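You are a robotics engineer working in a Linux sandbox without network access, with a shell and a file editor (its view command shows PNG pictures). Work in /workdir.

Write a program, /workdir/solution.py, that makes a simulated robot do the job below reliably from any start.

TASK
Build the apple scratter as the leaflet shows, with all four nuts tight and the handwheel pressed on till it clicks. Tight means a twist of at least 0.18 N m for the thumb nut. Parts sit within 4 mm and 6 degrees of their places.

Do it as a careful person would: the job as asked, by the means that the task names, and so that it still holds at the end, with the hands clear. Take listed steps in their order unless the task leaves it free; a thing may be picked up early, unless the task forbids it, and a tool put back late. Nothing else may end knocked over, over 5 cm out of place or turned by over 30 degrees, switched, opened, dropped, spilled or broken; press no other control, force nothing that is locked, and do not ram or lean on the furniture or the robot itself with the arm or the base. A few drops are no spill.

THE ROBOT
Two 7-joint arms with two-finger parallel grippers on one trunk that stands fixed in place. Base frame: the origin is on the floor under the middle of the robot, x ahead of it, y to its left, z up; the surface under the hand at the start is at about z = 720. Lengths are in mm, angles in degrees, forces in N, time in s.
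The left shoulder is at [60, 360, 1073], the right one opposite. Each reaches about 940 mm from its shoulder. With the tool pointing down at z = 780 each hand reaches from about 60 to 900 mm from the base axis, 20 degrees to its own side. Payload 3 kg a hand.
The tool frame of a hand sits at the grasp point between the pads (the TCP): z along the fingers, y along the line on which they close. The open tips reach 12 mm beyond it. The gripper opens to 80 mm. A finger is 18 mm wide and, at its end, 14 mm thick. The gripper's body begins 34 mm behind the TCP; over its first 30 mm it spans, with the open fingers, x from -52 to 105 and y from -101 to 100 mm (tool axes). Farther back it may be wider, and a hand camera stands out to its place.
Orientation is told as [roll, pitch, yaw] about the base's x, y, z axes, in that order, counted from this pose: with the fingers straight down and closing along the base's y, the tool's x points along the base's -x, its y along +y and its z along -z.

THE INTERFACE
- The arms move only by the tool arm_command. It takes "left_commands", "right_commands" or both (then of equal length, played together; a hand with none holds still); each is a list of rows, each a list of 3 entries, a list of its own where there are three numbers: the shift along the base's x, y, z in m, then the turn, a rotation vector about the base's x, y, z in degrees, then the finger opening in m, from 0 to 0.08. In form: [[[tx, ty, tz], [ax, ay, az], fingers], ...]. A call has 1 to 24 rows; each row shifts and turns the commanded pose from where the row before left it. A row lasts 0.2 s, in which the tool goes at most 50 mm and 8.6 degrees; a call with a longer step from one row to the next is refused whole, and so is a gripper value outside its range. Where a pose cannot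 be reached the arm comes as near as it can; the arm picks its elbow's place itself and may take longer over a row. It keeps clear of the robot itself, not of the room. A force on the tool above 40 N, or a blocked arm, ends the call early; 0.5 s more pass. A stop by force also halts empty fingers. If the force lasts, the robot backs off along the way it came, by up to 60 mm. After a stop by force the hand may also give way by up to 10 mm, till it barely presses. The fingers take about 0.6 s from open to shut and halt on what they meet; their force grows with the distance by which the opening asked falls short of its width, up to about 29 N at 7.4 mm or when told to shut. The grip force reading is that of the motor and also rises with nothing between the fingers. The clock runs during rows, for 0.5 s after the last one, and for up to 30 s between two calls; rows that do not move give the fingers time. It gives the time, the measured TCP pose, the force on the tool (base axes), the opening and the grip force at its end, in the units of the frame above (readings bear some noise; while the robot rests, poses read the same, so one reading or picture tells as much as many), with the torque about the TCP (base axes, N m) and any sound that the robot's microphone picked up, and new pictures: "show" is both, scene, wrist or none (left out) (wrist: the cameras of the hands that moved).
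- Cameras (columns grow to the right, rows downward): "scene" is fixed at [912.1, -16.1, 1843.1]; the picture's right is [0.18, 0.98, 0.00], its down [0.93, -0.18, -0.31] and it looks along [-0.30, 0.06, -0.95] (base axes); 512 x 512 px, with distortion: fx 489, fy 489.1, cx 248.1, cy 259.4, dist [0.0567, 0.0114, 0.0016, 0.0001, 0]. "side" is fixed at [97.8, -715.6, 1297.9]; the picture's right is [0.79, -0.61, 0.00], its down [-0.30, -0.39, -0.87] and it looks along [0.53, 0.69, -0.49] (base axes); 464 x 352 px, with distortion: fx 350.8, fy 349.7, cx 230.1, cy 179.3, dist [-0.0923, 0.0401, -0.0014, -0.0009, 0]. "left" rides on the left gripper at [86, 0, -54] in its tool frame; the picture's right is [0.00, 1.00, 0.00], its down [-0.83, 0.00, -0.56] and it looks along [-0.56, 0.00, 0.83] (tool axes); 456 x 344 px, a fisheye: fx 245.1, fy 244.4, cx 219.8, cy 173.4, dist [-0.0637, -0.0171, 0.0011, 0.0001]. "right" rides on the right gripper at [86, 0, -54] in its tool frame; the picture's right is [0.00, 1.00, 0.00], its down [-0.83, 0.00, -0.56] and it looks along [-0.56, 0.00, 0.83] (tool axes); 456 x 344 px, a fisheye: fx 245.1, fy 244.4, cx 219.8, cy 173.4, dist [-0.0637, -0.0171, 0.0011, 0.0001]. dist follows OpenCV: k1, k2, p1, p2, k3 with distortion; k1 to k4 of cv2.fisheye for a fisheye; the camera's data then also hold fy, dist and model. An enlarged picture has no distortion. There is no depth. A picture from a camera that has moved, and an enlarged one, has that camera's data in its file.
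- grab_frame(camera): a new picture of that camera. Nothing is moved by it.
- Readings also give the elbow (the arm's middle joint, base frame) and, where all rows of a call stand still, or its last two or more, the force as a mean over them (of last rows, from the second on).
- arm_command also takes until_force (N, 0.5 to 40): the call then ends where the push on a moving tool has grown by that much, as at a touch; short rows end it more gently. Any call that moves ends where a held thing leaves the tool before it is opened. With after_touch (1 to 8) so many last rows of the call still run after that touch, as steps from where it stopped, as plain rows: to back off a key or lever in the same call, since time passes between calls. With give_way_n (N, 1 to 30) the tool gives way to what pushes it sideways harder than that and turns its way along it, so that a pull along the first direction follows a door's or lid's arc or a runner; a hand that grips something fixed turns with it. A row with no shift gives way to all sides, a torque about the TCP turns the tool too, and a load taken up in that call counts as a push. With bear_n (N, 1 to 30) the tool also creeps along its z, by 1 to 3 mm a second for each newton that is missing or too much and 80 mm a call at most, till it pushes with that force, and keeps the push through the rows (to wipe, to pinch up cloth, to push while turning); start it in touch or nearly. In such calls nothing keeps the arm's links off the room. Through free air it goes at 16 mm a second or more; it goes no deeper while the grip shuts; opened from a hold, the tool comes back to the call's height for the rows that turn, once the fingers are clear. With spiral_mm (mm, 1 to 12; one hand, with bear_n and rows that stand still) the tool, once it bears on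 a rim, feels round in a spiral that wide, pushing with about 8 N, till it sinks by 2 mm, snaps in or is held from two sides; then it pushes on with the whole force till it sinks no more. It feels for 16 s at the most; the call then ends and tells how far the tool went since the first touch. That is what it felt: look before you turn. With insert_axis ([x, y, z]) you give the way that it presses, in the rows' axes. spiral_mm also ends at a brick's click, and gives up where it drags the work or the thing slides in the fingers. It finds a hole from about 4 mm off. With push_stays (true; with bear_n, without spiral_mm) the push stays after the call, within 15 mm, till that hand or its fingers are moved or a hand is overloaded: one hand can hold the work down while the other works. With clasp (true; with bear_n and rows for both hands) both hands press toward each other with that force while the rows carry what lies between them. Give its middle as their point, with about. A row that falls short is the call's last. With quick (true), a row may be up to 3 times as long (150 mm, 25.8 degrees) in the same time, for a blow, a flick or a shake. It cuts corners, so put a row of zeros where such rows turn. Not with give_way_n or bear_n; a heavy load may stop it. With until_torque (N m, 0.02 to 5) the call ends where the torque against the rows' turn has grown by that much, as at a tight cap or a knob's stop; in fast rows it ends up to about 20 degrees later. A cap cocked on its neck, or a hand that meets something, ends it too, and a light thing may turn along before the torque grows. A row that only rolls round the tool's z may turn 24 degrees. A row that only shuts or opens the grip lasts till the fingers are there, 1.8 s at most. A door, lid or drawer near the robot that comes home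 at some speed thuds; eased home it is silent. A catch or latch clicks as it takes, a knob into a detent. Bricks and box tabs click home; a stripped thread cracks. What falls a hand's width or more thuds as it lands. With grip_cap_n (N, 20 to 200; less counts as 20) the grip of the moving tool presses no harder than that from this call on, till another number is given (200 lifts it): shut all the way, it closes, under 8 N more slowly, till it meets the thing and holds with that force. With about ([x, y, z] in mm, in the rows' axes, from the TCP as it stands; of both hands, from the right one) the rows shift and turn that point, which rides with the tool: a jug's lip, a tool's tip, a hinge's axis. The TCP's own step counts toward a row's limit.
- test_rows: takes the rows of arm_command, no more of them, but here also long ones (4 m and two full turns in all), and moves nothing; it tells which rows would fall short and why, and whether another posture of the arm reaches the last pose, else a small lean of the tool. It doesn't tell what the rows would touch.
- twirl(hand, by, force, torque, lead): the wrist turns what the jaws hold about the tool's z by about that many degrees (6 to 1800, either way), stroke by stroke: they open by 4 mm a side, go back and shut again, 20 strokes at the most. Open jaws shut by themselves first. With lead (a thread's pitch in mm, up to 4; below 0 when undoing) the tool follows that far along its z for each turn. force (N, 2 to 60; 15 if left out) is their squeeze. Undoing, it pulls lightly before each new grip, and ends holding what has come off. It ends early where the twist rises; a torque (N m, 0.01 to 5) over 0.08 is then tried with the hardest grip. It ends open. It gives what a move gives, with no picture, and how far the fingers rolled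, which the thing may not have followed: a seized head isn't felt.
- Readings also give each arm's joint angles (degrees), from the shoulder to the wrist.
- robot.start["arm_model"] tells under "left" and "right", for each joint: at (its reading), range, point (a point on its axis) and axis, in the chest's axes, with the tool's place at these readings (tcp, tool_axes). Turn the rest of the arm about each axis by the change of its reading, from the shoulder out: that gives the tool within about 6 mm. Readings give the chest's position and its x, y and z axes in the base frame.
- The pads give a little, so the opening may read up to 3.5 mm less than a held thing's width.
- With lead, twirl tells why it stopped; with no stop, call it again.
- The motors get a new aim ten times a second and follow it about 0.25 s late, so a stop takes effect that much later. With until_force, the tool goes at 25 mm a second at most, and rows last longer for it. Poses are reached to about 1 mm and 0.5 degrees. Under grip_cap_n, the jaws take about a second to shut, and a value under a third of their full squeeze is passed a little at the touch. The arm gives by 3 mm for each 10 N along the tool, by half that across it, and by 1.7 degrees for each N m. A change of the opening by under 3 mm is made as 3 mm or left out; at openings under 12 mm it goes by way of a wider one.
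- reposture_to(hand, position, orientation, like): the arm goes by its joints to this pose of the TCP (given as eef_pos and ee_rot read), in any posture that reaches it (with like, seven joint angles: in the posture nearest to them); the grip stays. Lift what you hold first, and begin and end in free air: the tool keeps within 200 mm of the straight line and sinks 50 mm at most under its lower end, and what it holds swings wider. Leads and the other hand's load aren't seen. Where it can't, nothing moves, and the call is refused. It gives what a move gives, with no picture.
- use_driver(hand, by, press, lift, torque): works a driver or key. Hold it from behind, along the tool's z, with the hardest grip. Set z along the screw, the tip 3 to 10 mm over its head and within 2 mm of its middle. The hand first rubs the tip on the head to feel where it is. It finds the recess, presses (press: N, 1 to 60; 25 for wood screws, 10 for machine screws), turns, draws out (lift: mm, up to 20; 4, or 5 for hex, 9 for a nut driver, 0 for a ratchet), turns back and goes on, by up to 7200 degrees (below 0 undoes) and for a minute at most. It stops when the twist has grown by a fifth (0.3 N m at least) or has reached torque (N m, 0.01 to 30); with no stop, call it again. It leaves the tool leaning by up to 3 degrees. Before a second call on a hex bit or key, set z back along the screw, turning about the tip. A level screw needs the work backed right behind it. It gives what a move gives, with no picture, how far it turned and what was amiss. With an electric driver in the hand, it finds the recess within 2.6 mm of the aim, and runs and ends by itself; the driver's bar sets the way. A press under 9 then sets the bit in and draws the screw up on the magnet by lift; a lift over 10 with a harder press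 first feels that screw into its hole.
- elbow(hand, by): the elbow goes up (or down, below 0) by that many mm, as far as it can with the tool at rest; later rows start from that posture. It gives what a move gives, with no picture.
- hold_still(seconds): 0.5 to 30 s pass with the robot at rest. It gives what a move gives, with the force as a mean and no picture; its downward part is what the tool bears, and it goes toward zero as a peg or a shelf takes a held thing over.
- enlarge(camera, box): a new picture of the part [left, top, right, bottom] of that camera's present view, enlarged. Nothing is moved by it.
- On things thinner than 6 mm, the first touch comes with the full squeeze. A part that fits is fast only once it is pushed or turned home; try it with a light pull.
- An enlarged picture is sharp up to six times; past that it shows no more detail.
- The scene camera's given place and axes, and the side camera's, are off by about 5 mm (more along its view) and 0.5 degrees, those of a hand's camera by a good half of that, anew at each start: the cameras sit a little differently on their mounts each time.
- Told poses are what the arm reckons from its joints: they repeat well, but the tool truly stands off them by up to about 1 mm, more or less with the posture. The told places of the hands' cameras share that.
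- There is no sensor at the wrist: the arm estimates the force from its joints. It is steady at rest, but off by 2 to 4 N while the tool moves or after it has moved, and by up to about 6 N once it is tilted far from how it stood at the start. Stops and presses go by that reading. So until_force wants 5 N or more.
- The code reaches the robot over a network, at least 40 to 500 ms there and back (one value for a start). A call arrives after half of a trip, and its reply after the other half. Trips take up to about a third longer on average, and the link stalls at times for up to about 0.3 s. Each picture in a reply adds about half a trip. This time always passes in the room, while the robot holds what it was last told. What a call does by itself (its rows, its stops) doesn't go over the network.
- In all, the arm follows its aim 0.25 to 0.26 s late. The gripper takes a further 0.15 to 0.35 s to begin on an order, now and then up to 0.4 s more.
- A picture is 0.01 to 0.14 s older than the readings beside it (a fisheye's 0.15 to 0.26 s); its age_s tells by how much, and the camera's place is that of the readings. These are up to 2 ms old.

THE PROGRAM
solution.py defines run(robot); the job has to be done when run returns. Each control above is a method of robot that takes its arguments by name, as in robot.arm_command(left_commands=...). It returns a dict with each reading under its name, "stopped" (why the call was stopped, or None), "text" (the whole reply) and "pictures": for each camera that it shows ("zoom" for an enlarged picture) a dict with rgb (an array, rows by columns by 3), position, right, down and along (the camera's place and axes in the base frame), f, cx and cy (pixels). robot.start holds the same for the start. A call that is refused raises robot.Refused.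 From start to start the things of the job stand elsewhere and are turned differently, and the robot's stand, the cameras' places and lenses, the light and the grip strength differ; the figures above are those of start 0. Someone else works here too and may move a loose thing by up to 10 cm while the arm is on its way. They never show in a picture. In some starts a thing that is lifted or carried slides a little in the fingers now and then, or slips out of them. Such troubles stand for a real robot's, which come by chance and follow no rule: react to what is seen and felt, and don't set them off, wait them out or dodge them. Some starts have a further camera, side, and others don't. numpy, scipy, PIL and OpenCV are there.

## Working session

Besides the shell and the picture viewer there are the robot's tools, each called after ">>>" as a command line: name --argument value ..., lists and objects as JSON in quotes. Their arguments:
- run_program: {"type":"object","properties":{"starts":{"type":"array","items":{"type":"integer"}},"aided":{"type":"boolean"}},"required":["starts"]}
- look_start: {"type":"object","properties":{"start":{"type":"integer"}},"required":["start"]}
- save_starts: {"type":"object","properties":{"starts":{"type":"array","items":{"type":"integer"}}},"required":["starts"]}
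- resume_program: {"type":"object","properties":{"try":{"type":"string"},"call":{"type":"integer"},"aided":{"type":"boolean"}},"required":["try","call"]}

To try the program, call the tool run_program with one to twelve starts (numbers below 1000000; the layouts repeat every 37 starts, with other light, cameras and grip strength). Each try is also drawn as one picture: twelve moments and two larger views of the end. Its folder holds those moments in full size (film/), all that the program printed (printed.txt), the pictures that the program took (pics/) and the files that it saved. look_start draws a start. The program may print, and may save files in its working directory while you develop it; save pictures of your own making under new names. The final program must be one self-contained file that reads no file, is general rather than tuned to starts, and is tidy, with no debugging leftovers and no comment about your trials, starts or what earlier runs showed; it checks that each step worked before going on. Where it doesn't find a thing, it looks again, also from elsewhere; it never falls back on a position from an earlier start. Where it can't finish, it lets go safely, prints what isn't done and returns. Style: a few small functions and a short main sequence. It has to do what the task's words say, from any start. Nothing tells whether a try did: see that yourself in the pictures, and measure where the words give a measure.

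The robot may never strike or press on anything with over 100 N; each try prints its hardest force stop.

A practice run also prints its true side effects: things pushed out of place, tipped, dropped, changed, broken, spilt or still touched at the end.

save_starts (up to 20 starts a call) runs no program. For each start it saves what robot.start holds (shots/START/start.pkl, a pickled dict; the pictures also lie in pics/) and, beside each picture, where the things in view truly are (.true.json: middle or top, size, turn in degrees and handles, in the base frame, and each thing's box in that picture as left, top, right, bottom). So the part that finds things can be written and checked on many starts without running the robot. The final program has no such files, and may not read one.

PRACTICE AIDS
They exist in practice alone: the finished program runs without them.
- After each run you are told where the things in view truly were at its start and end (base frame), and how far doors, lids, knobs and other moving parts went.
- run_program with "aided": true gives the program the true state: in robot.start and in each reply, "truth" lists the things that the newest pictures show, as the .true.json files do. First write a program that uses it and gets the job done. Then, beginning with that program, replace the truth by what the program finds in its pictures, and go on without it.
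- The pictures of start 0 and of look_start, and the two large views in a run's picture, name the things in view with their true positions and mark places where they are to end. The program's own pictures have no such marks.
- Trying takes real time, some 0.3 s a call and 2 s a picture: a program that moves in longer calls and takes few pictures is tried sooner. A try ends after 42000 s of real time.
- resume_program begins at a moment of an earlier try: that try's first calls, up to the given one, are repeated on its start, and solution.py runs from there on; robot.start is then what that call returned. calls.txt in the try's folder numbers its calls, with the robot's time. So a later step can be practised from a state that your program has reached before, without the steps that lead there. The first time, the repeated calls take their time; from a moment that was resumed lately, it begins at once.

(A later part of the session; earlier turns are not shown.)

```bash
cd /workdir; ls runs/059_start156 runs/059_start156/film; ls runs/059_start156/pics | wc -l; wc -l runs/059_start156/calls.txt; cat dev/h_look.py
```

```text
runs/059_start156:
calls.txt
film
film.png
pics
printed.txt
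solution.py

runs/059_start156/film:
00_0s.png
01_74s.png
02_202s.png
03_416s.png
04_879s.png
05_1272s.png
06_1768s.png
07_2455s.png
08_3350s.png
09_3918s.png
10_4577s.png
11_5203s.png
1070
2007 runs/059_start156/calls.txt


# ---------------------------------------------------------------- looking round

TOPS = dict(cheek=120, rail=142, hopper=150)


def withdraw(arm, height=1010):
    """Backs the hand out the way it came, then lifts it above everything."""
    if arm.way[2] < 1:
        arm.go(pose(*70 * arm.way) @ arm.tool, pace=15)
    arm.way = EZ
    if arm.tool[2, 3] < height:
        arm.must_go(arm.over(arm.tool, height), within=25, pace=30, rest=0)


def park(arm):
    """Takes the hand out of the way; by its joints, where the arm is too cramped to go straight."""
    if arm.off(arm.parking) > 10:
        try:
            withdraw(arm)
            arm.opening = 80
            arm.must_go(arm.parking, within=10, pace=48)
        except Trouble:
            arm.swing(arm.parking)
        arm.straighten()


def alone(arms, arm):
    """Gets the other arm out of this one's way."""
    park(arms[arms[0] is arm])
    withdraw(arm, 0)
    return arm


def views_from(arm, stations):
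    withdraw(arm)
    arm.opening, views = 80, []
    for station in stations:
        arm.must_go(arm.over(station @ DOWN, 0), within=40, pace=48, rest=3)
        views.append(arm.look())
        arm.straighten()
    return views


def tour(arms, attempt):
    """Pictures of the whole bench; each attempt looks from other places."""
    yaw, ahead = ((0, 0), (-150, 20), (-70, 50), (70, 50))[attempt % 4]
    places = (360, 430), (640, 430), (640, 110), (360, 110)
    return [view for arm in arms for view in views_from(alone(arms, arm), [
        pose(x + ahead, arm.side * y, 1080, yaw=arm.side * yaw) for x, y in places])]


def calibrate(arms, base):
    """Both cameras look down on the base from four sides, which tells how they sit on their mounts."""
    views = [view for arm in arms[::-1] for view in views_from(alone(arms, arm), [
        pose(*base[:2, 3], 1010, yaw=arm.side * yaw) for yaw in (80, 0, -80, -160)])]
    item = single('base', base, (3, 3, 0, 0, 0, 3))
    refine(views, [item], (), [arm.mount_error for arm in arms], rounds=(5, 4, 3, 2, 1.5, 1, 0.7))
    return item.where, views


def by_name_plate(arm, base):
    """The base's pose, turned so that the bright name plate lies at -y."""
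    for turned in sorted((base, base @ pose(yaw=180)), key=lambda where: abs(carry(where, (0, -190, 0))[0] - 470)):
        views_from(arm, [turned @ pose(0, -190, 290, yaw=90)])
        view = arm.look(carry(turned, [(-82, -105, 0), (82, -105, 20)]))
        patches = (np.stack(np.meshgrid(x, -105, np.r_[7:16]), -1)[0] for x in (np.r_[-36:37], np.r_[-78:-52, 53:79]))
        middle, ends = (view.sample(carry(turned, patch))[..., 1].mean() for patch in patches)
        if middle + 6 > 1.3 * (ends + 6):
            return turned
        if middle + 6 < 1.15 * (ends + 6):
            return turned @ pose(yaw=180)
    raise Trouble('the name plate was not made out')


def add_loose(bench, part):
    """Notes a part, and the stand that it is in."""
    bench.loose.append(part)
    stand, height = STANDS.get(part.kind), part.pose[2, 3] - TABLE - LOOKS[part.kind].rest[2, 3]
    known = any(other.kind == stand and np.linalg.norm((other.pose - part.pose)[:3, 3]) < 15 for other in bench.fixed)
    if stand and abs(height) < 3 and tilt(part.pose) < 3 and not known:
        bench.fixed.append(Part(stand, part.pose))


def first_survey(arms):
    for attempt in range(4):
        views = tour(arms, attempt)
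        for base in find('base', 1, views, []):
            where, close = calibrate(arms, base.pose)
            bench = Bench(by_name_plate(arms[0], where))
            bench.fixed = find('leaflet', 1, views + close, bench.things())
            for kind in LOOKS:
                for part in find(kind, STEPS.count(kind), views + close, bench.things()) if kind in STEPS else ():
                    add_loose(bench, part)
            if bench.missing():
                survey(arms, bench, attempt + 1)
            return bench
    raise Trouble('the base was not found')


def guesses(bench, kind, views):
    """Where such a part may be: in its seat, or where the colours suggest it in any rest; best first."""
    over = (np.abs(carry(inv(bench.base), on_bench(BENCH, 0))[..., :2]) < (85, 108)).all(-1)
    supports = {0: table_top(views)}
    for top, kinds in ((7, ('hopper', 'dish', 'wheel')), (20, ('base', *STANDS.values()))):
        for part in [part for part in bench.things() if part.kind in kinds and part.pose[2, 3] < TABLE + 45]:
            supports[top] = supports.get(top, False) | (relief(cloud([part]), 24, 0) > 0)
    supports.update({TOPS[other]: over for other, _ in bench.built if other in TOPS})
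    upright = LOOKS[kind]
    found = [Guess(0.4, bench.base @ seat @ inv(upright.rest), upright._replace(turns=[0]))
             for seat in bench.free_seats(kind) if kind == STEPS[len(bench.built)] != 'wheel']
    for look, (top, region) in itertools.product(all_looks(kind), supports.items()):
        found += itertools.islice(candidates(kind, look, views, bench.things(), top, region), 1 if top else 6)
    return sorted(found, key=lambda guess: bench.doubt(guess.place[:2, 3]) - guess.score)


def close_views(arms, kind, place):
    """Enlarged pictures of the place from three sides."""
    arm, size = alone(arms, arms[int(place[1] < 0)]), SHAPES[kind].size + 15
    box, views = place + list(itertools.product((-size, size), (-size, size), (0, size))), []
    for yaw in (70, -40, -150):
        station = pose(*place[:2], 1010, yaw=arm.side * yaw) @ pose(x=-80)
        station[1, 3] = np.clip(station[1, 3], 120 - SIDEWAYS, SIDEWAYS - 120)
        wide, = views_from(arm, [station])
        views.append(arm.look(box))
        views[-1].shares = colour_shares(views[-1], wide)
    return views


def judged(views, kind, item, others):
    """The fit with its match taken in each view apart, as they disagree a little, and cut where the colour is wrong."""
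    apart, shares = [single(kind, item.where, (2, 2, 0.3, 0, 0, 0)) for _ in views], [[0]]
    for view, copy in zip(views, apart):
        search([view], copy, others, np.array([3, 3, 0, 0, 0, 0]))
        refine([view], [copy], others)
        skin = carry(copy.where, SHAPES[kind].skin)
        seen = view.clear(skin + unit(view.pose[:3, 3] - skin), others + copy.bodies)
        shares.append(view.sample(skin[None], view.shares[LOOKS[kind].colour])[0][seen])
    item.match = sum(copy.match * copy.seen for copy in apart) / max(0.6, sum(copy.seen for copy in apart))
    item.match *= min(1, np.concatenate(shares).mean() / 0.4)
    return item


def best_fit(bench, kind, guesses, views):
    """The fit that lies best on the edges: in one of the part's rests, unless another pose is clearly better."""
    others, middle = bench.bodies(), carry(guesses[0].place @ guesses[0].look.rest, SHAPES[kind].centre)
    items = [judged(views, kind, fit_turned(views, kind, guess, others, 8 * (guess.place[2, 3] > TABLE)), others)
             for guess in guesses]
    best = max(items, key=lambda item: item.match)
    for item in fit_tumbled(views, kind, middle, others, best.where) if best.match < 0.72 else ():
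        if judged(views, kind, item, others).match > max(best.match, SURE) + 0.07:
            items.append(item)
    return max(items, key=lambda item: item.match)


def note(bench, part):
    """Takes a part that was found for built if it sits in its seat, else for loose."""
    for seat, turn in itertools.product(bench.free_seats(part.kind), SYMMETRIES[part.kind]):
        step = as_step(inv(bench.base @ seat) @ part.pose @ turn)
        nut = part.kind == 'nut'
        limits = (3, 3, 8.5, 4, 4, 8) if nut else (3, 3, 3, 4, 4, 4)
        if part.kind == STEPS[len(bench.built)] and (np.abs(step) < limits).all():
            bench.built.append((part.kind, seat))
            bench.thread = max(0, step[2] - 1) if nut else None
            return
    add_loose(bench, part)


def recover(arms, bench, kind, views):
    """Looks closely at the likeliest places of a missing part, till it is made out."""
    left = guesses(bench, kind, views)
    for _ in range(3 if left else 0):
        place = left[0].place[:3, 3]
        near = [np.linalg.norm(guess.place[:2, 3] - place[:2]) < 15 + 0.6 * SHAPES[kind].size for guess in left]
        close = close_views(arms, kind, place)
        item = best_fit(bench, kind, list(itertools.compress(left, near)), close)
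        left = [guess for guess, used in zip(left, near) if not used]
        where = faced(close, item.where, bench.bodies()) if kind == 'cheek' else nearest_rest(kind, item.where)
        part = Part(kind, where)
        ousted = [other for other in bench.things() if overlap(part, other)]
        if item.match > SURE + 0.2 * bool(ousted) and all(
                other in bench.loose and LOOKS[other.kind].colour != LOOKS[kind].colour for other in ousted):
            bench.loose, bench.in_vain = [other for other in bench.loose if other not in ousted], []
            return note(bench, part)
        bench.in_vain.append(place[:2])
        if not left:
            return


def relocate(bench, views):
    """Measures where the scratter stands now, as it may have been pushed."""
    near, far = bench.scratter(FLAT), bench.scratter(FLAT)
    for shift, turn, grain in ((80, 24, 5), (30, 9, 3)):
        search(views, far, [], np.array([shift, shift, 0, 0, 0, turn]), grain)
    for item in (near, far):
        search(views, item, [], np.array([12, 12, 0, 0, 0, 4]), 1.5)
        item.guess = item.pose
        refine(views, [item], rounds=(2, 1))
    best = max(near, far, key=lambda item: item.match)
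    if best.match < 0.9 * SURE:
        raise Trouble('the scratter was not found')
    bench.stand(best.pose)


def survey(arms, bench, attempt):
    """Looks the bench over anew, and from elsewhere too while something is missing."""
    views = []
    for more in range(2):
        views += tour(arms, attempt + more)
        relocate(bench, views)
        for kind in bench.missing():
            recover(arms, bench, kind, views)
        if not bench.missing():
            return
```

```bash
cd /workdir; cat dev/j_main.py; cat dev/i_act.py
```

```text
# ---------------------------------------------------------------- the job

def carry_out(arms, bench, move):
    arm, kind = alone(arms, move.arm), move.part.kind
    if move.hold is None:
        return drag(bench, move)
    if kind == 'hopper' and move.seat is not None:  # once in the hand it will hide the scratter
        travel(arm, bench, raised(move.goal, 26) @ move.hold.pose)
        size_up(arm, bench)
    pick(bench, move)
    if kind == 'wheel' and move.part.pose[2, 2] < 0:
        return hand_over(arms, bench, arm)
    if move.seat is None:
        return lay_down(arm, bench, move.goal)
    insert(arm, bench, move.seat)
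    if kind == 'nut':
        start_nut(arm, bench, move.seat)
    elif kind == 'wheel':
        press_wheel(arms, arm, bench)
        leave(arm)
    else:
        leave(arm)
        confirm(arm, bench, kind, move.seat)
    bench.built.append((kind, move.seat))


def build(arms, bench):
    for _ in range(3 * len(STEPS)):
        if bench.thread is not None:
            tighten(arms, bench)
        elif len(bench.built) < len(STEPS):
            carry_out(arms, bench, next_move(arms, bench))


def lift_clear(arm, bench):
    withdraw(arm, 0)
    arm.go(raised(arm.tool, 40), pace=10, rest=3)
    feel(arm, bench.bodies())


def put_back(arm, bench):
    """Lays the load where it came from, or on a free spot if the hand has no room for that."""
    part = Part(arm.load.kind, arm.load.home)
    spots = itertools.chain([part.pose], free_spots(bench, part, lowered(part.shape, part.pose)))
    lay_down(arm, bench, next((spot for spot in spots if not cramped(arm, bench, spot)), part.pose))


def put_down(arm, _):
    arm.go(raised(arm.tool, TABLE - arm.tool[2, 3]), pace=5, until_force=8)
    release(arm)


def clear_hands(arms, bench):
    """Parks both hands. What one still holds is put back, or else down where it is."""
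    for arm in sorted(arms, key=lambda arm: arm.load is not None):
        for step in (lift_clear, put_back, put_down):
            with contextlib.suppress(Trouble, arm.link.robot.Refused):
                if arm.load:
                    check_grip(arm)
                    step(arm, bench)
        with contextlib.suppress(Trouble, arm.link.robot.Refused):
            park(arm)


def run(robot):
    link, bench = Link(robot), None
    arms, done, stalls = [Arm(link, name) for name in HANDS], 0, 0
    while done < len(STEPS) and stalls < 15:
        try:
            if bench:
                survey(arms, bench, stalls)
            bench = bench or first_survey(arms)
            build(arms, bench)
        except (Trouble, robot.Refused) as trouble:
            print('Trouble:', trouble)
            if bench:
                bench.mishap = max(arms, key=lambda arm: arm.off(arm.parking)).tool[:2, 3]
        clear_hands(arms, bench)
        stalls += 1
        if bench and bench.thread is not None:
            bench.built.pop()
            bench.thread = None
        if bench and len(bench.built) > done:
            done, stalls = len(bench.built), 0
    print('Not done: ' + ', '.join(STEPS[done:]) if STEPS[done:] else 'The scratter is built.')


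# ---------------------------------------------------------------- taking and placing parts

# How far from its seat a part first meets the scratter.
ENTRY = dict(dish=5, cheek=141, bush=26, board=60, drum=36, rail=41, hopper=19, nut=11, wheel=20.5)
THREAD_TOP, PITCH, TIGHT = 7.3, 1.25, 0.3
# How a load may have slid or turned on the pads, how far round there it is sought, and how much better it has to match.
SLIDES = [(pose(), (0, 0), 0), (pose(), (7, 9), 0.02), (pose(), (14, 24), 0.08)]
SLIDES += [(pose(pitch=turn), (5, 5), 0.08) for turn in (-8, 8, -16, 16)]
SLIDES += [(pose(x, 0, z), (9, 9), 0.1) for x, z in ((0, 17), (-17, 0), (17, 0), (-15, 15), (15, 15))]
# How far aside and turned a part is offered at each attempt.
ATTEMPTS = ((0, 0, 0), (0, 0, 0), (0.7, 0, 0), (-0.7, 0, 0.35), (0, 0.7, 0), (0, -0.7, -0.35))


class Load:
    """A part in the fingers: its pose in the tool's frame, the gap that it leaves, how and where it was taken."""

    def __init__(self, kind, grip, gap, hold, home):
        self.kind, self.shape, self.grip, self.gap, self.hold, self.home = kind, SHAPES[kind], grip, gap, hold, home


def sight(arm, part, others):
    """Measures from close by where the part lies. Small parts look much alike in all rests, so they must match well."""
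    view, size = arm.look(carry(part.pose, part.shape.corners)), part.shape.size
    turns = part.kind != 'nut' or abs(part.pose[2, 2]) < 0.9
    item = single(part.kind, part.pose, (3, 3, 0.3, 0, 0, 3 * turns))
    search([view], item, others, np.array([6, 6, 0, 0, 0, min(12, 300 / size) * turns]))
    item.guess = item.pose
    refine([view], [item], others)
    if item.match < (0.65 if size < 30 and tilt(part.pose) < 1 else SURE):
        raise Trouble(f'the {part.kind} is not where it was')
    part.pose = item.where


def check_grip(arm):
    if arm.opening or abs(arm.read('finger_gap') - arm.load.gap) > min(3.5, arm.load.gap / 2):
        kind, arm.load = arm.load.kind, None
        raise Trouble(f'the {kind} is not in the fingers')


def feel(arm, others):
    """Measures how the load lies in the fingers; tells by how much it has slid."""
    check_grip(arm)
    load, tool = arm.load, arm.tool
    view = arm.look(carry(tool @ load.grip, load.shape.corners))
    best = None
    for slide, (shift, turn), margin in SLIDES:
        item = Item([(load.shape, load.grip)], tool @ slide, (2, 1, 2, 0.5, 3, 0.7))
        search([view], item, others, np.array([shift, 0, 0.8 * shift, 0, turn, 0]), max(1, shift / 7))
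        item.guess = item.pose
        refine([view], [item], others, rounds=(2, 1, 0.5))
        if best is None or item.match > best.match + margin and item.seen > 0.4 * best.seen:
            best = item
        if best.seen < 0.02:
            return 0
    if best.match < SURE:
        raise Trouble(f'the {load.kind} has turned in the fingers')
    load.grip = inv(tool) @ best.pose @ load.grip
    return np.abs(as_step(inv(tool) @ best.pose)).max()


def back_off(arm, distance, **options):
    arm.must_go(pose(*distance * arm.way) @ arm.tool, **options)


def descend(arm, tool):
    """Comes to the pose, feeling for anything in the way; tells whether it got there."""
    before = pose(*22 * arm.way) @ tool
    for _ in range(2):
        if not arm.go(before, until_force=8):
            arm.settle(before, 0.5)
            if not arm.go(tool, pace=4, rest=2, until_force=7) or arm.off(tool) < 2.5:
                return True
        back_off(arm, 8)
    return False


def reach_for(bench, move, opening):
    """Brings the hand before the part and looks at it; tells the tool's pose at the part as it lies now."""
    arm, part = move.arm, move.part
    grasp, arm.opening = inv(part.pose) @ move.tool, opening
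    arm.failed.append(move.tool)
    travel(arm, bench, pose(*70 * approach(move.tool)) @ move.tool)
    arm.way = approach(move.tool)
    bench.loose.remove(part)
    sight(arm, part, bench.bodies())
    return part.pose @ grasp


def step_back(arm, bench, kind, where):
    """Draws back from a part that was left there, and looks how it lies."""
    arm.way, part = approach(arm.tool), Part(kind, settled(SHAPES[kind], where))
    back_off(arm, 70, pace=20, rest=3)
    arm.way = EZ
    sight(arm, part, bench.bodies())
    bench.loose.append(part)


def drag(bench, move):
    arm, part = move.arm, move.part
    shift = move.goal @ inv(part.pose)
    tool = reach_for(bench, move, 0)
    arm.go(raised(tool, 14), until_force=8)
    if not arm.go(raised(tool, -7), pace=2, until_force=5) or arm.off(tool) > 8:
        raise Trouble(f'the fingertips do not get at the {part.kind}')
    arm.go(shift @ arm.tool, pace=6, bear_n=12 if part.shape.size > 30 else 7)
    where = shift @ part.pose
    step_back(arm, bench, part.kind, raised(where, TABLE - carry(where, part.shape.corners)[:, 2].min()))
    arm.failed.pop()


def pick(bench, move, giver=None):
    """Takes the part up, or out of the giver's hand."""
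    arm, part, hold = move.arm, move.part, move.hold
    tool = reach_for(bench, move, hold.opening)
    if not (arm.reaches(tool) and descend(arm, tool)):
        raise Trouble(f'the hand does not get at the {part.kind}')
    if hold.creep:
        arm.fingers(hold.width + 4.2)
        arm.go(tool @ pose(x=hold.creep), pace=2, rest=2)
    gap = arm.fingers(0)
    if not hold.width - min(9, 0.7 * hold.width) < gap < hold.width + 3:
        arm.fingers(hold.opening)
        raise Trouble(f'the fingers missed the {part.kind}')
    arm.failed.pop()
    where, arm.way = tool @ inv(hold.pose), EZ
    arm.load = Load(part.kind, inv(arm.tool) @ where, gap, hold, move.goal if giver else where)
    if giver:
        giver.way = -giver.tool[:3, 2]
        leave(giver)
        park(giver)
    back_off(arm, 25, pace=8, rest=3)
    feel(arm, bench.bodies())
    if np.linalg.norm((inv(arm.load.grip) - hold.pose)[:3, 3]) > 12:
        raise Trouble(f'the {part.kind} has slid too far in the fingers')


def release(arm):
    arm.fingers(min(80, arm.load.gap + 13))
    arm.load = None


def cramped(arm, bench, where):
    """Whether the load has turned so far in the fingers that the hand has no room to hold it there."""
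    load = arm.load
    turned = np.abs(as_step(load.grip @ load.hold.pose)[3:]).max() > 8
    return turned and room(arm, where @ inv(load.grip), min(80, load.gap + 12), cloud(bench.things())) < 0


def holding(arm, bench, where):
    """The tool's pose that holds the load there."""
    if cramped(arm, bench, where):
        raise Trouble(f'the {arm.load.kind} has turned too far in the fingers')
    return where @ inv(arm.load.grip)


def lay_down(arm, bench, where):
    """Puts the load on the table, or back into its stand."""
    kind = arm.load.kind
    travel(arm, bench, raised(holding(arm, bench, where), 32))
    feel(arm, bench.bodies())
    tool = holding(arm, bench, where)
    arm.settle(raised(tool, 22), 0.6)
    if not arm.go(raised(tool, 4), pace=4, rest=0, until_force=6):
        arm.go(raised(tool, -2), pace=1, until_force=6)
    release(arm)
    step_back(arm, bench, kind, where)


def hand_over(arms, bench, giver):
    """Rights the handwheel: the hand that has it by a spoke shows its hub to the other, which lays it down."""
    shown = pose(410, 0, 1005, yaw=90 * giver.side) @ pose(pitch=68.5) @ ON_CRANK
    travel(giver, bench, shown @ inv(giver.load.grip))
    feel(giver, bench.bodies())
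    points, wheel = cloud(bench.things()), Part('wheel', giver.tool @ giver.load.grip)
    bench.loose.append(wheel)
    move = take(arms[arms[0] is giver], wheel, Hold((0, 0, 25), 180, 40, 26), points)
    move = laid_out(arms, bench, move._replace(goal=giver.load.home), bench)[1]
    pick(bench, move, giver)
    lay_down(move.arm, bench, move.goal)


def over_seat(arm, bench, seat, height):
    """The tool's pose that holds the load so far out of its seat."""
    return pose(*height * bench.way(arm.load.kind)) @ holding(arm, bench, bench.base @ seat)


def off_seat(arm, bench, seat):
    return (arm.tool @ arm.load.grip - bench.base @ seat)[:3, 3] @ bench.way(arm.load.kind)


def size_up(arm, bench, held=(), widely=True):
    """Measures where the scratter stands, in one picture with what the hand holds."""
    view, scratter = arm.look(), bench.scratter()
    if widely:
        search([view], scratter, bench.around() + [item.bodies[0] for item in held], np.array([6, 6, 0, 0, 0, 2]), 1.0)
        scratter.guess = scratter.pose
    refine([view], [scratter, *held], bench.around(), rounds=(2, 1, 0.6))
    if scratter.match < SURE:
        raise Trouble('the scratter is not where it was')
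    bench.stand(scratter.pose)


def aim(arm, bench, seat, height, widely=False):
    """Holds the load before its seat and measures both."""
    arm.settle(over_seat(arm, bench, seat, height))
    held = Item([(arm.load.shape, arm.load.grip)], arm.tool, (0.7, 0.3, 0.7, 0.1, 1, 0.3))
    size_up(arm, bench, [held], widely)
    arm.load.grip = inv(arm.tool) @ held.pose @ arm.load.grip


def feel_for_rod(arm, bench, seat):
    """Feels round for the rods; tells whether the load sank onto them. The scratter may be drawn along by that."""
    height = off_seat(arm, bench, seat)
    arm.send([arm.tool] * 4, bear_n=8, spiral_mm=3)
    drawn = (arm.tool @ arm.load.grip - bench.base @ seat)[:2, 3]
    sunk = off_seat(arm, bench, seat) < max(height - 3, THREAD_TOP + 2)
    if sunk and np.linalg.norm(drawn) > 1.5:
        bench.stand(pose(*drawn) @ bench.base)
        size_up(arm, bench, [Item([(arm.load.shape, arm.load.grip)], arm.tool, np.zeros(6))], arm.load.kind != 'hopper')
    return sunk


def insert(arm, bench, seat):
    """Takes the load into its seat; where it lands on a rim, tries again a little aside or feels for the hole."""
    kind, others = arm.load.kind, bench.bodies()
    entry, end = ENTRY[kind], dict(nut=THREAD_TOP, wheel=4, drum=1.2).get(kind, 0)
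    travel(arm, bench, over_seat(arm, bench, seat, entry + (55 if kind == 'wheel' else 20)))
    arm.way = bench.way(kind)
    feel(arm, others)
    aim(arm, bench, seat, entry + 15, kind != 'hopper')
    for attempt, (x, y, yaw) in enumerate(ATTEMPTS):
        aim(arm, bench, seat, entry + 5)
        aim(arm, bench, seat, entry + 5)
        target = seat @ pose(x, y, yaw=yaw)
        arm.settle(over_seat(arm, bench, target, entry + 3))
        stopped = arm.go(over_seat(arm, bench, target, entry - 4), pace=2, rest=2, until_force=6)
        on_rods = kind == 'nut' or stopped and attempt % 2 and kind in ('cheek', 'rail', 'hopper')
        if on_rods and off_seat(arm, bench, seat) > end + 2:
            stopped = not feel_for_rod(arm, bench, seat)
        if not stopped and kind != 'nut' and feel(arm, others) < 2:
            arm.go(pose(*(end - 3 - off_seat(arm, bench, seat)) * arm.way) @ arm.tool, pace=5, until_force=8)
        feel(arm, others)
        if off_seat(arm, bench, seat) < end + 2:
            return
        back_off(arm, entry + 5 - off_seat(arm, bench, seat), until_force=15)
        feel(arm, others)
    raise Trouble(f'the {kind} does not go in')


def leave(arm):
    """Lets go of the fitted part and draws back."""
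    release(arm)
    back_off(arm, 70, pace=15, rest=3)
    arm.way = EZ


def confirm(arm, bench, kind, seat):
    """Looks whether the part sits in its place."""
    scratter, item = bench.scratter(), single(kind, bench.base @ seat, (2, 2, 2, 1, 1, 1))
    refine([arm.look()], [scratter, item], bench.around(), rounds=(2, 1, 0.6))
    step = as_step(inv(scratter.pose @ seat) @ item.where)
    if item.match < 0.7 * SURE or np.linalg.norm(step[:3]) > 3.8 or np.linalg.norm(step[3:]) > 5:
        raise Trouble(f'the {kind} does not sit in its place')


# ---------------------------------------------------------------- nuts and handwheel

def on_nut(bench, seat, height, yaw):
    """The tool's pose on a nut that is so high above its seat; at yaw 0 the camera is on the outer side."""
    return bench.base @ pose(*seat[:2, 3], seat[2, 3] + height + 23, yaw=yaw - 90 * np.sign(seat[1, 3])) @ DOWN


def window(arm, bench, seat):
    """The yaws from which and to which the hand can turn the nut, clear of the funnel."""
    yaws = [yaw for yaw in range(45, -46, -5) if freedom(arm, on_nut(bench, seat, 0, yaw)) > 1.5]
    return (yaws[0], yaws[-1]) if yaws else (0, 0)


def start_nut(arm, bench, seat):
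    """Turns the held nut onto the first thread and lets go of it."""
    now = as_step(inv(on_nut(bench, seat, 0, 0)) @ arm.tool)[5]
    turn = max(0, -window(arm, bench, seat)[1] - now)
    arm.go(arm.tool @ pose(yaw=turn))
    release(arm)
    bench.thread = THREAD_TOP - PITCH * turn / 360


def nut_height(arm, bench, seat, expected):
    """Measures where the scratter stands, and how high the nut stands above its seat."""
    view = arm.look(carry(bench.base @ seat, list(itertools.product((-26, 26), (-26, 26), (-16, 32)))))
    rest = Bench(bench.base, bench.built[:-1]).scratter((1.5, 1.5, 0.5, 0.05, 0.05, 0.3))
    refine([view], [rest], [(SHAPES['nut'], bench.base @ raised(seat, expected))], rounds=(2, 1, 0.5))
    nut = single('nut', rest.pose @ raised(seat, expected), (0.4, 0.4, 2, 0, 0, 0))
    search([view], nut, rest.bodies, np.array([0.5, 0.5, 4, 0, 0, 0]), 0.5)
    nut.guess = nut.pose
    refine([view], [nut], rest.bodies)
    if nut.match < SURE:
        raise Trouble('the nut is not on its rod')
    bench.stand(rest.pose)
    return (nut.where - rest.pose @ seat)[2, 3]


def strokes(sweep):
    """Rows that grip the nut, turn it, let go, turn back and follow it down."""
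    zero, turns = [0, 0, 0], [[0, 0, sweep / 4]] * 4
    return ([[zero, zero, 0]] + [[zero, np.negative(turn).tolist(), 0] for turn in turns] + [[zero, zero, 0.034]]
            + [[zero, turn, 0.034] for turn in turns] + [[[0, 0, -PITCH * sweep / 360e3], zero, 0.034]])


def run_down(arm, bench, seat, first, last):
    """Turns the nut down by quick strokes till it is nearly home."""
    for turn in itertools.count():
        arm.settle(on_nut(bench, seat, bench.thread, first), 1.0)
        if turn % 4 == 0:
            nut_height(arm, bench, seat, bench.thread)
        count = min(2, int((bench.thread - 0.4) / (PITCH * (first - last) / 360)))
        if count < 1:
            return
        arm.link.call('arm_command', **{arm.name + '_commands': strokes(first - last) * count})
        bench.thread -= count * PITCH * (first - last) / 360


def twist(arm, bench, seat, first, last):
    """Twists the nut with the hardest grip; tells whether it withstood the torque and is down on the hopper."""
    arm.settle(on_nut(bench, seat, 0, first), 1.0)
    reply = arm.link.call('twirl', hand=arm.name, by=min(60, first - last), lead=PITCH, force=60, torque=TIGHT)
    if reply['stopped'] and 'torque asked for' not in reply['stopped']:
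        arm.fingers(arm.opening)
        raise Trouble(f'the nut could not be twisted: {reply["stopped"]}')
    arm.settle(on_nut(bench, seat, 0, first), 1.0)
    return nut_height(arm, bench, seat, 0) < 2 and bool(reply['stopped'])


def tighten(arms, bench):
    """Runs the last nut down and twists it tight. The torque is only estimated, so it has to be felt twice running."""
    seat = bench.built[-1][1]
    arm = alone(arms, max(arms, key=lambda arm: np.subtract(*window(arm, bench, seat)) + 35 * (arm.tool[2, 3] < 950)))
    first, last = window(arm, bench, seat)
    arm.opening = 34
    if np.linalg.norm((arm.tool - on_nut(bench, seat, bench.thread, 0))[:3, 3]) > 10:
        travel(arm, bench, on_nut(bench, seat, 40, first))
        arm.must_go(on_nut(bench, seat, bench.thread, first), until_force=8)
    run_down(arm, bench, seat, first, last)
    twists = (twist(arm, bench, seat, first, last) for _ in range(40))
    if not any(map(all, itertools.pairwise(twists))):
        raise Trouble('the nut does not get tight')
    arm.must_go(raised(arm.tool, 40), pace=15)
    bench.thread = None


def back_up(arm, bench):
    """Sets the open fingertips against the cheek opposite the handwheel."""
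    points, way = cloud(bench.things()), -bench.base[:3, 0]
    tools = [bench.base @ pose(-70, 0, 110, pitch=-lean) @ pose(z=12, yaw=yaw) @ DOWN
             for lean in (60, 50, 70, 40) for yaw in (0, 180)]
    tool = max(tools, key=lambda tool: room(arm, pose(*20 * way) @ tool, 40, points))
    arm.opening = 40
    travel(arm, bench, pose(*50 * way) @ tool)
    arm.way = way
    arm.must_go(pose(*16 * way) @ tool, pace=10, rest=2)
    arm.go(pose(*2 * way) @ tool, pace=2, until_force=5)


def close_in(arms, distance):
    """Moves both hands toward what lies between them; the one that only backs it goes less far."""
    rows = {arm.name + '_commands': arm.rows([pose(*-distance * (1 if arm.load else 0.65) * arm.way) @ arm.tool] * 4)
            for arm in arms}
    return arms[0].link.call('arm_command', **rows)['stopped']


def press_wheel(arms, arm, bench):
    """Presses the wheel on against the other hand, a little harder each time, till it clicks."""
    other, link, depth = arms[arms[0] is arm], arm.link, 0
    link.sounds = ''
    back_up(other, bench)
    while 'snap' not in link.sounds and depth < 40 and abs(np.dot(arm.read('force'), arm.way)) < 36:
        depth += 1.5
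        if close_in(arms, 1.5):
            depth = 0
            break
    close_in(arms, -depth - 2)
    withdraw(other)
    if 'snap' not in link.sounds:
        raise Trouble('the handwheel did not click')
```

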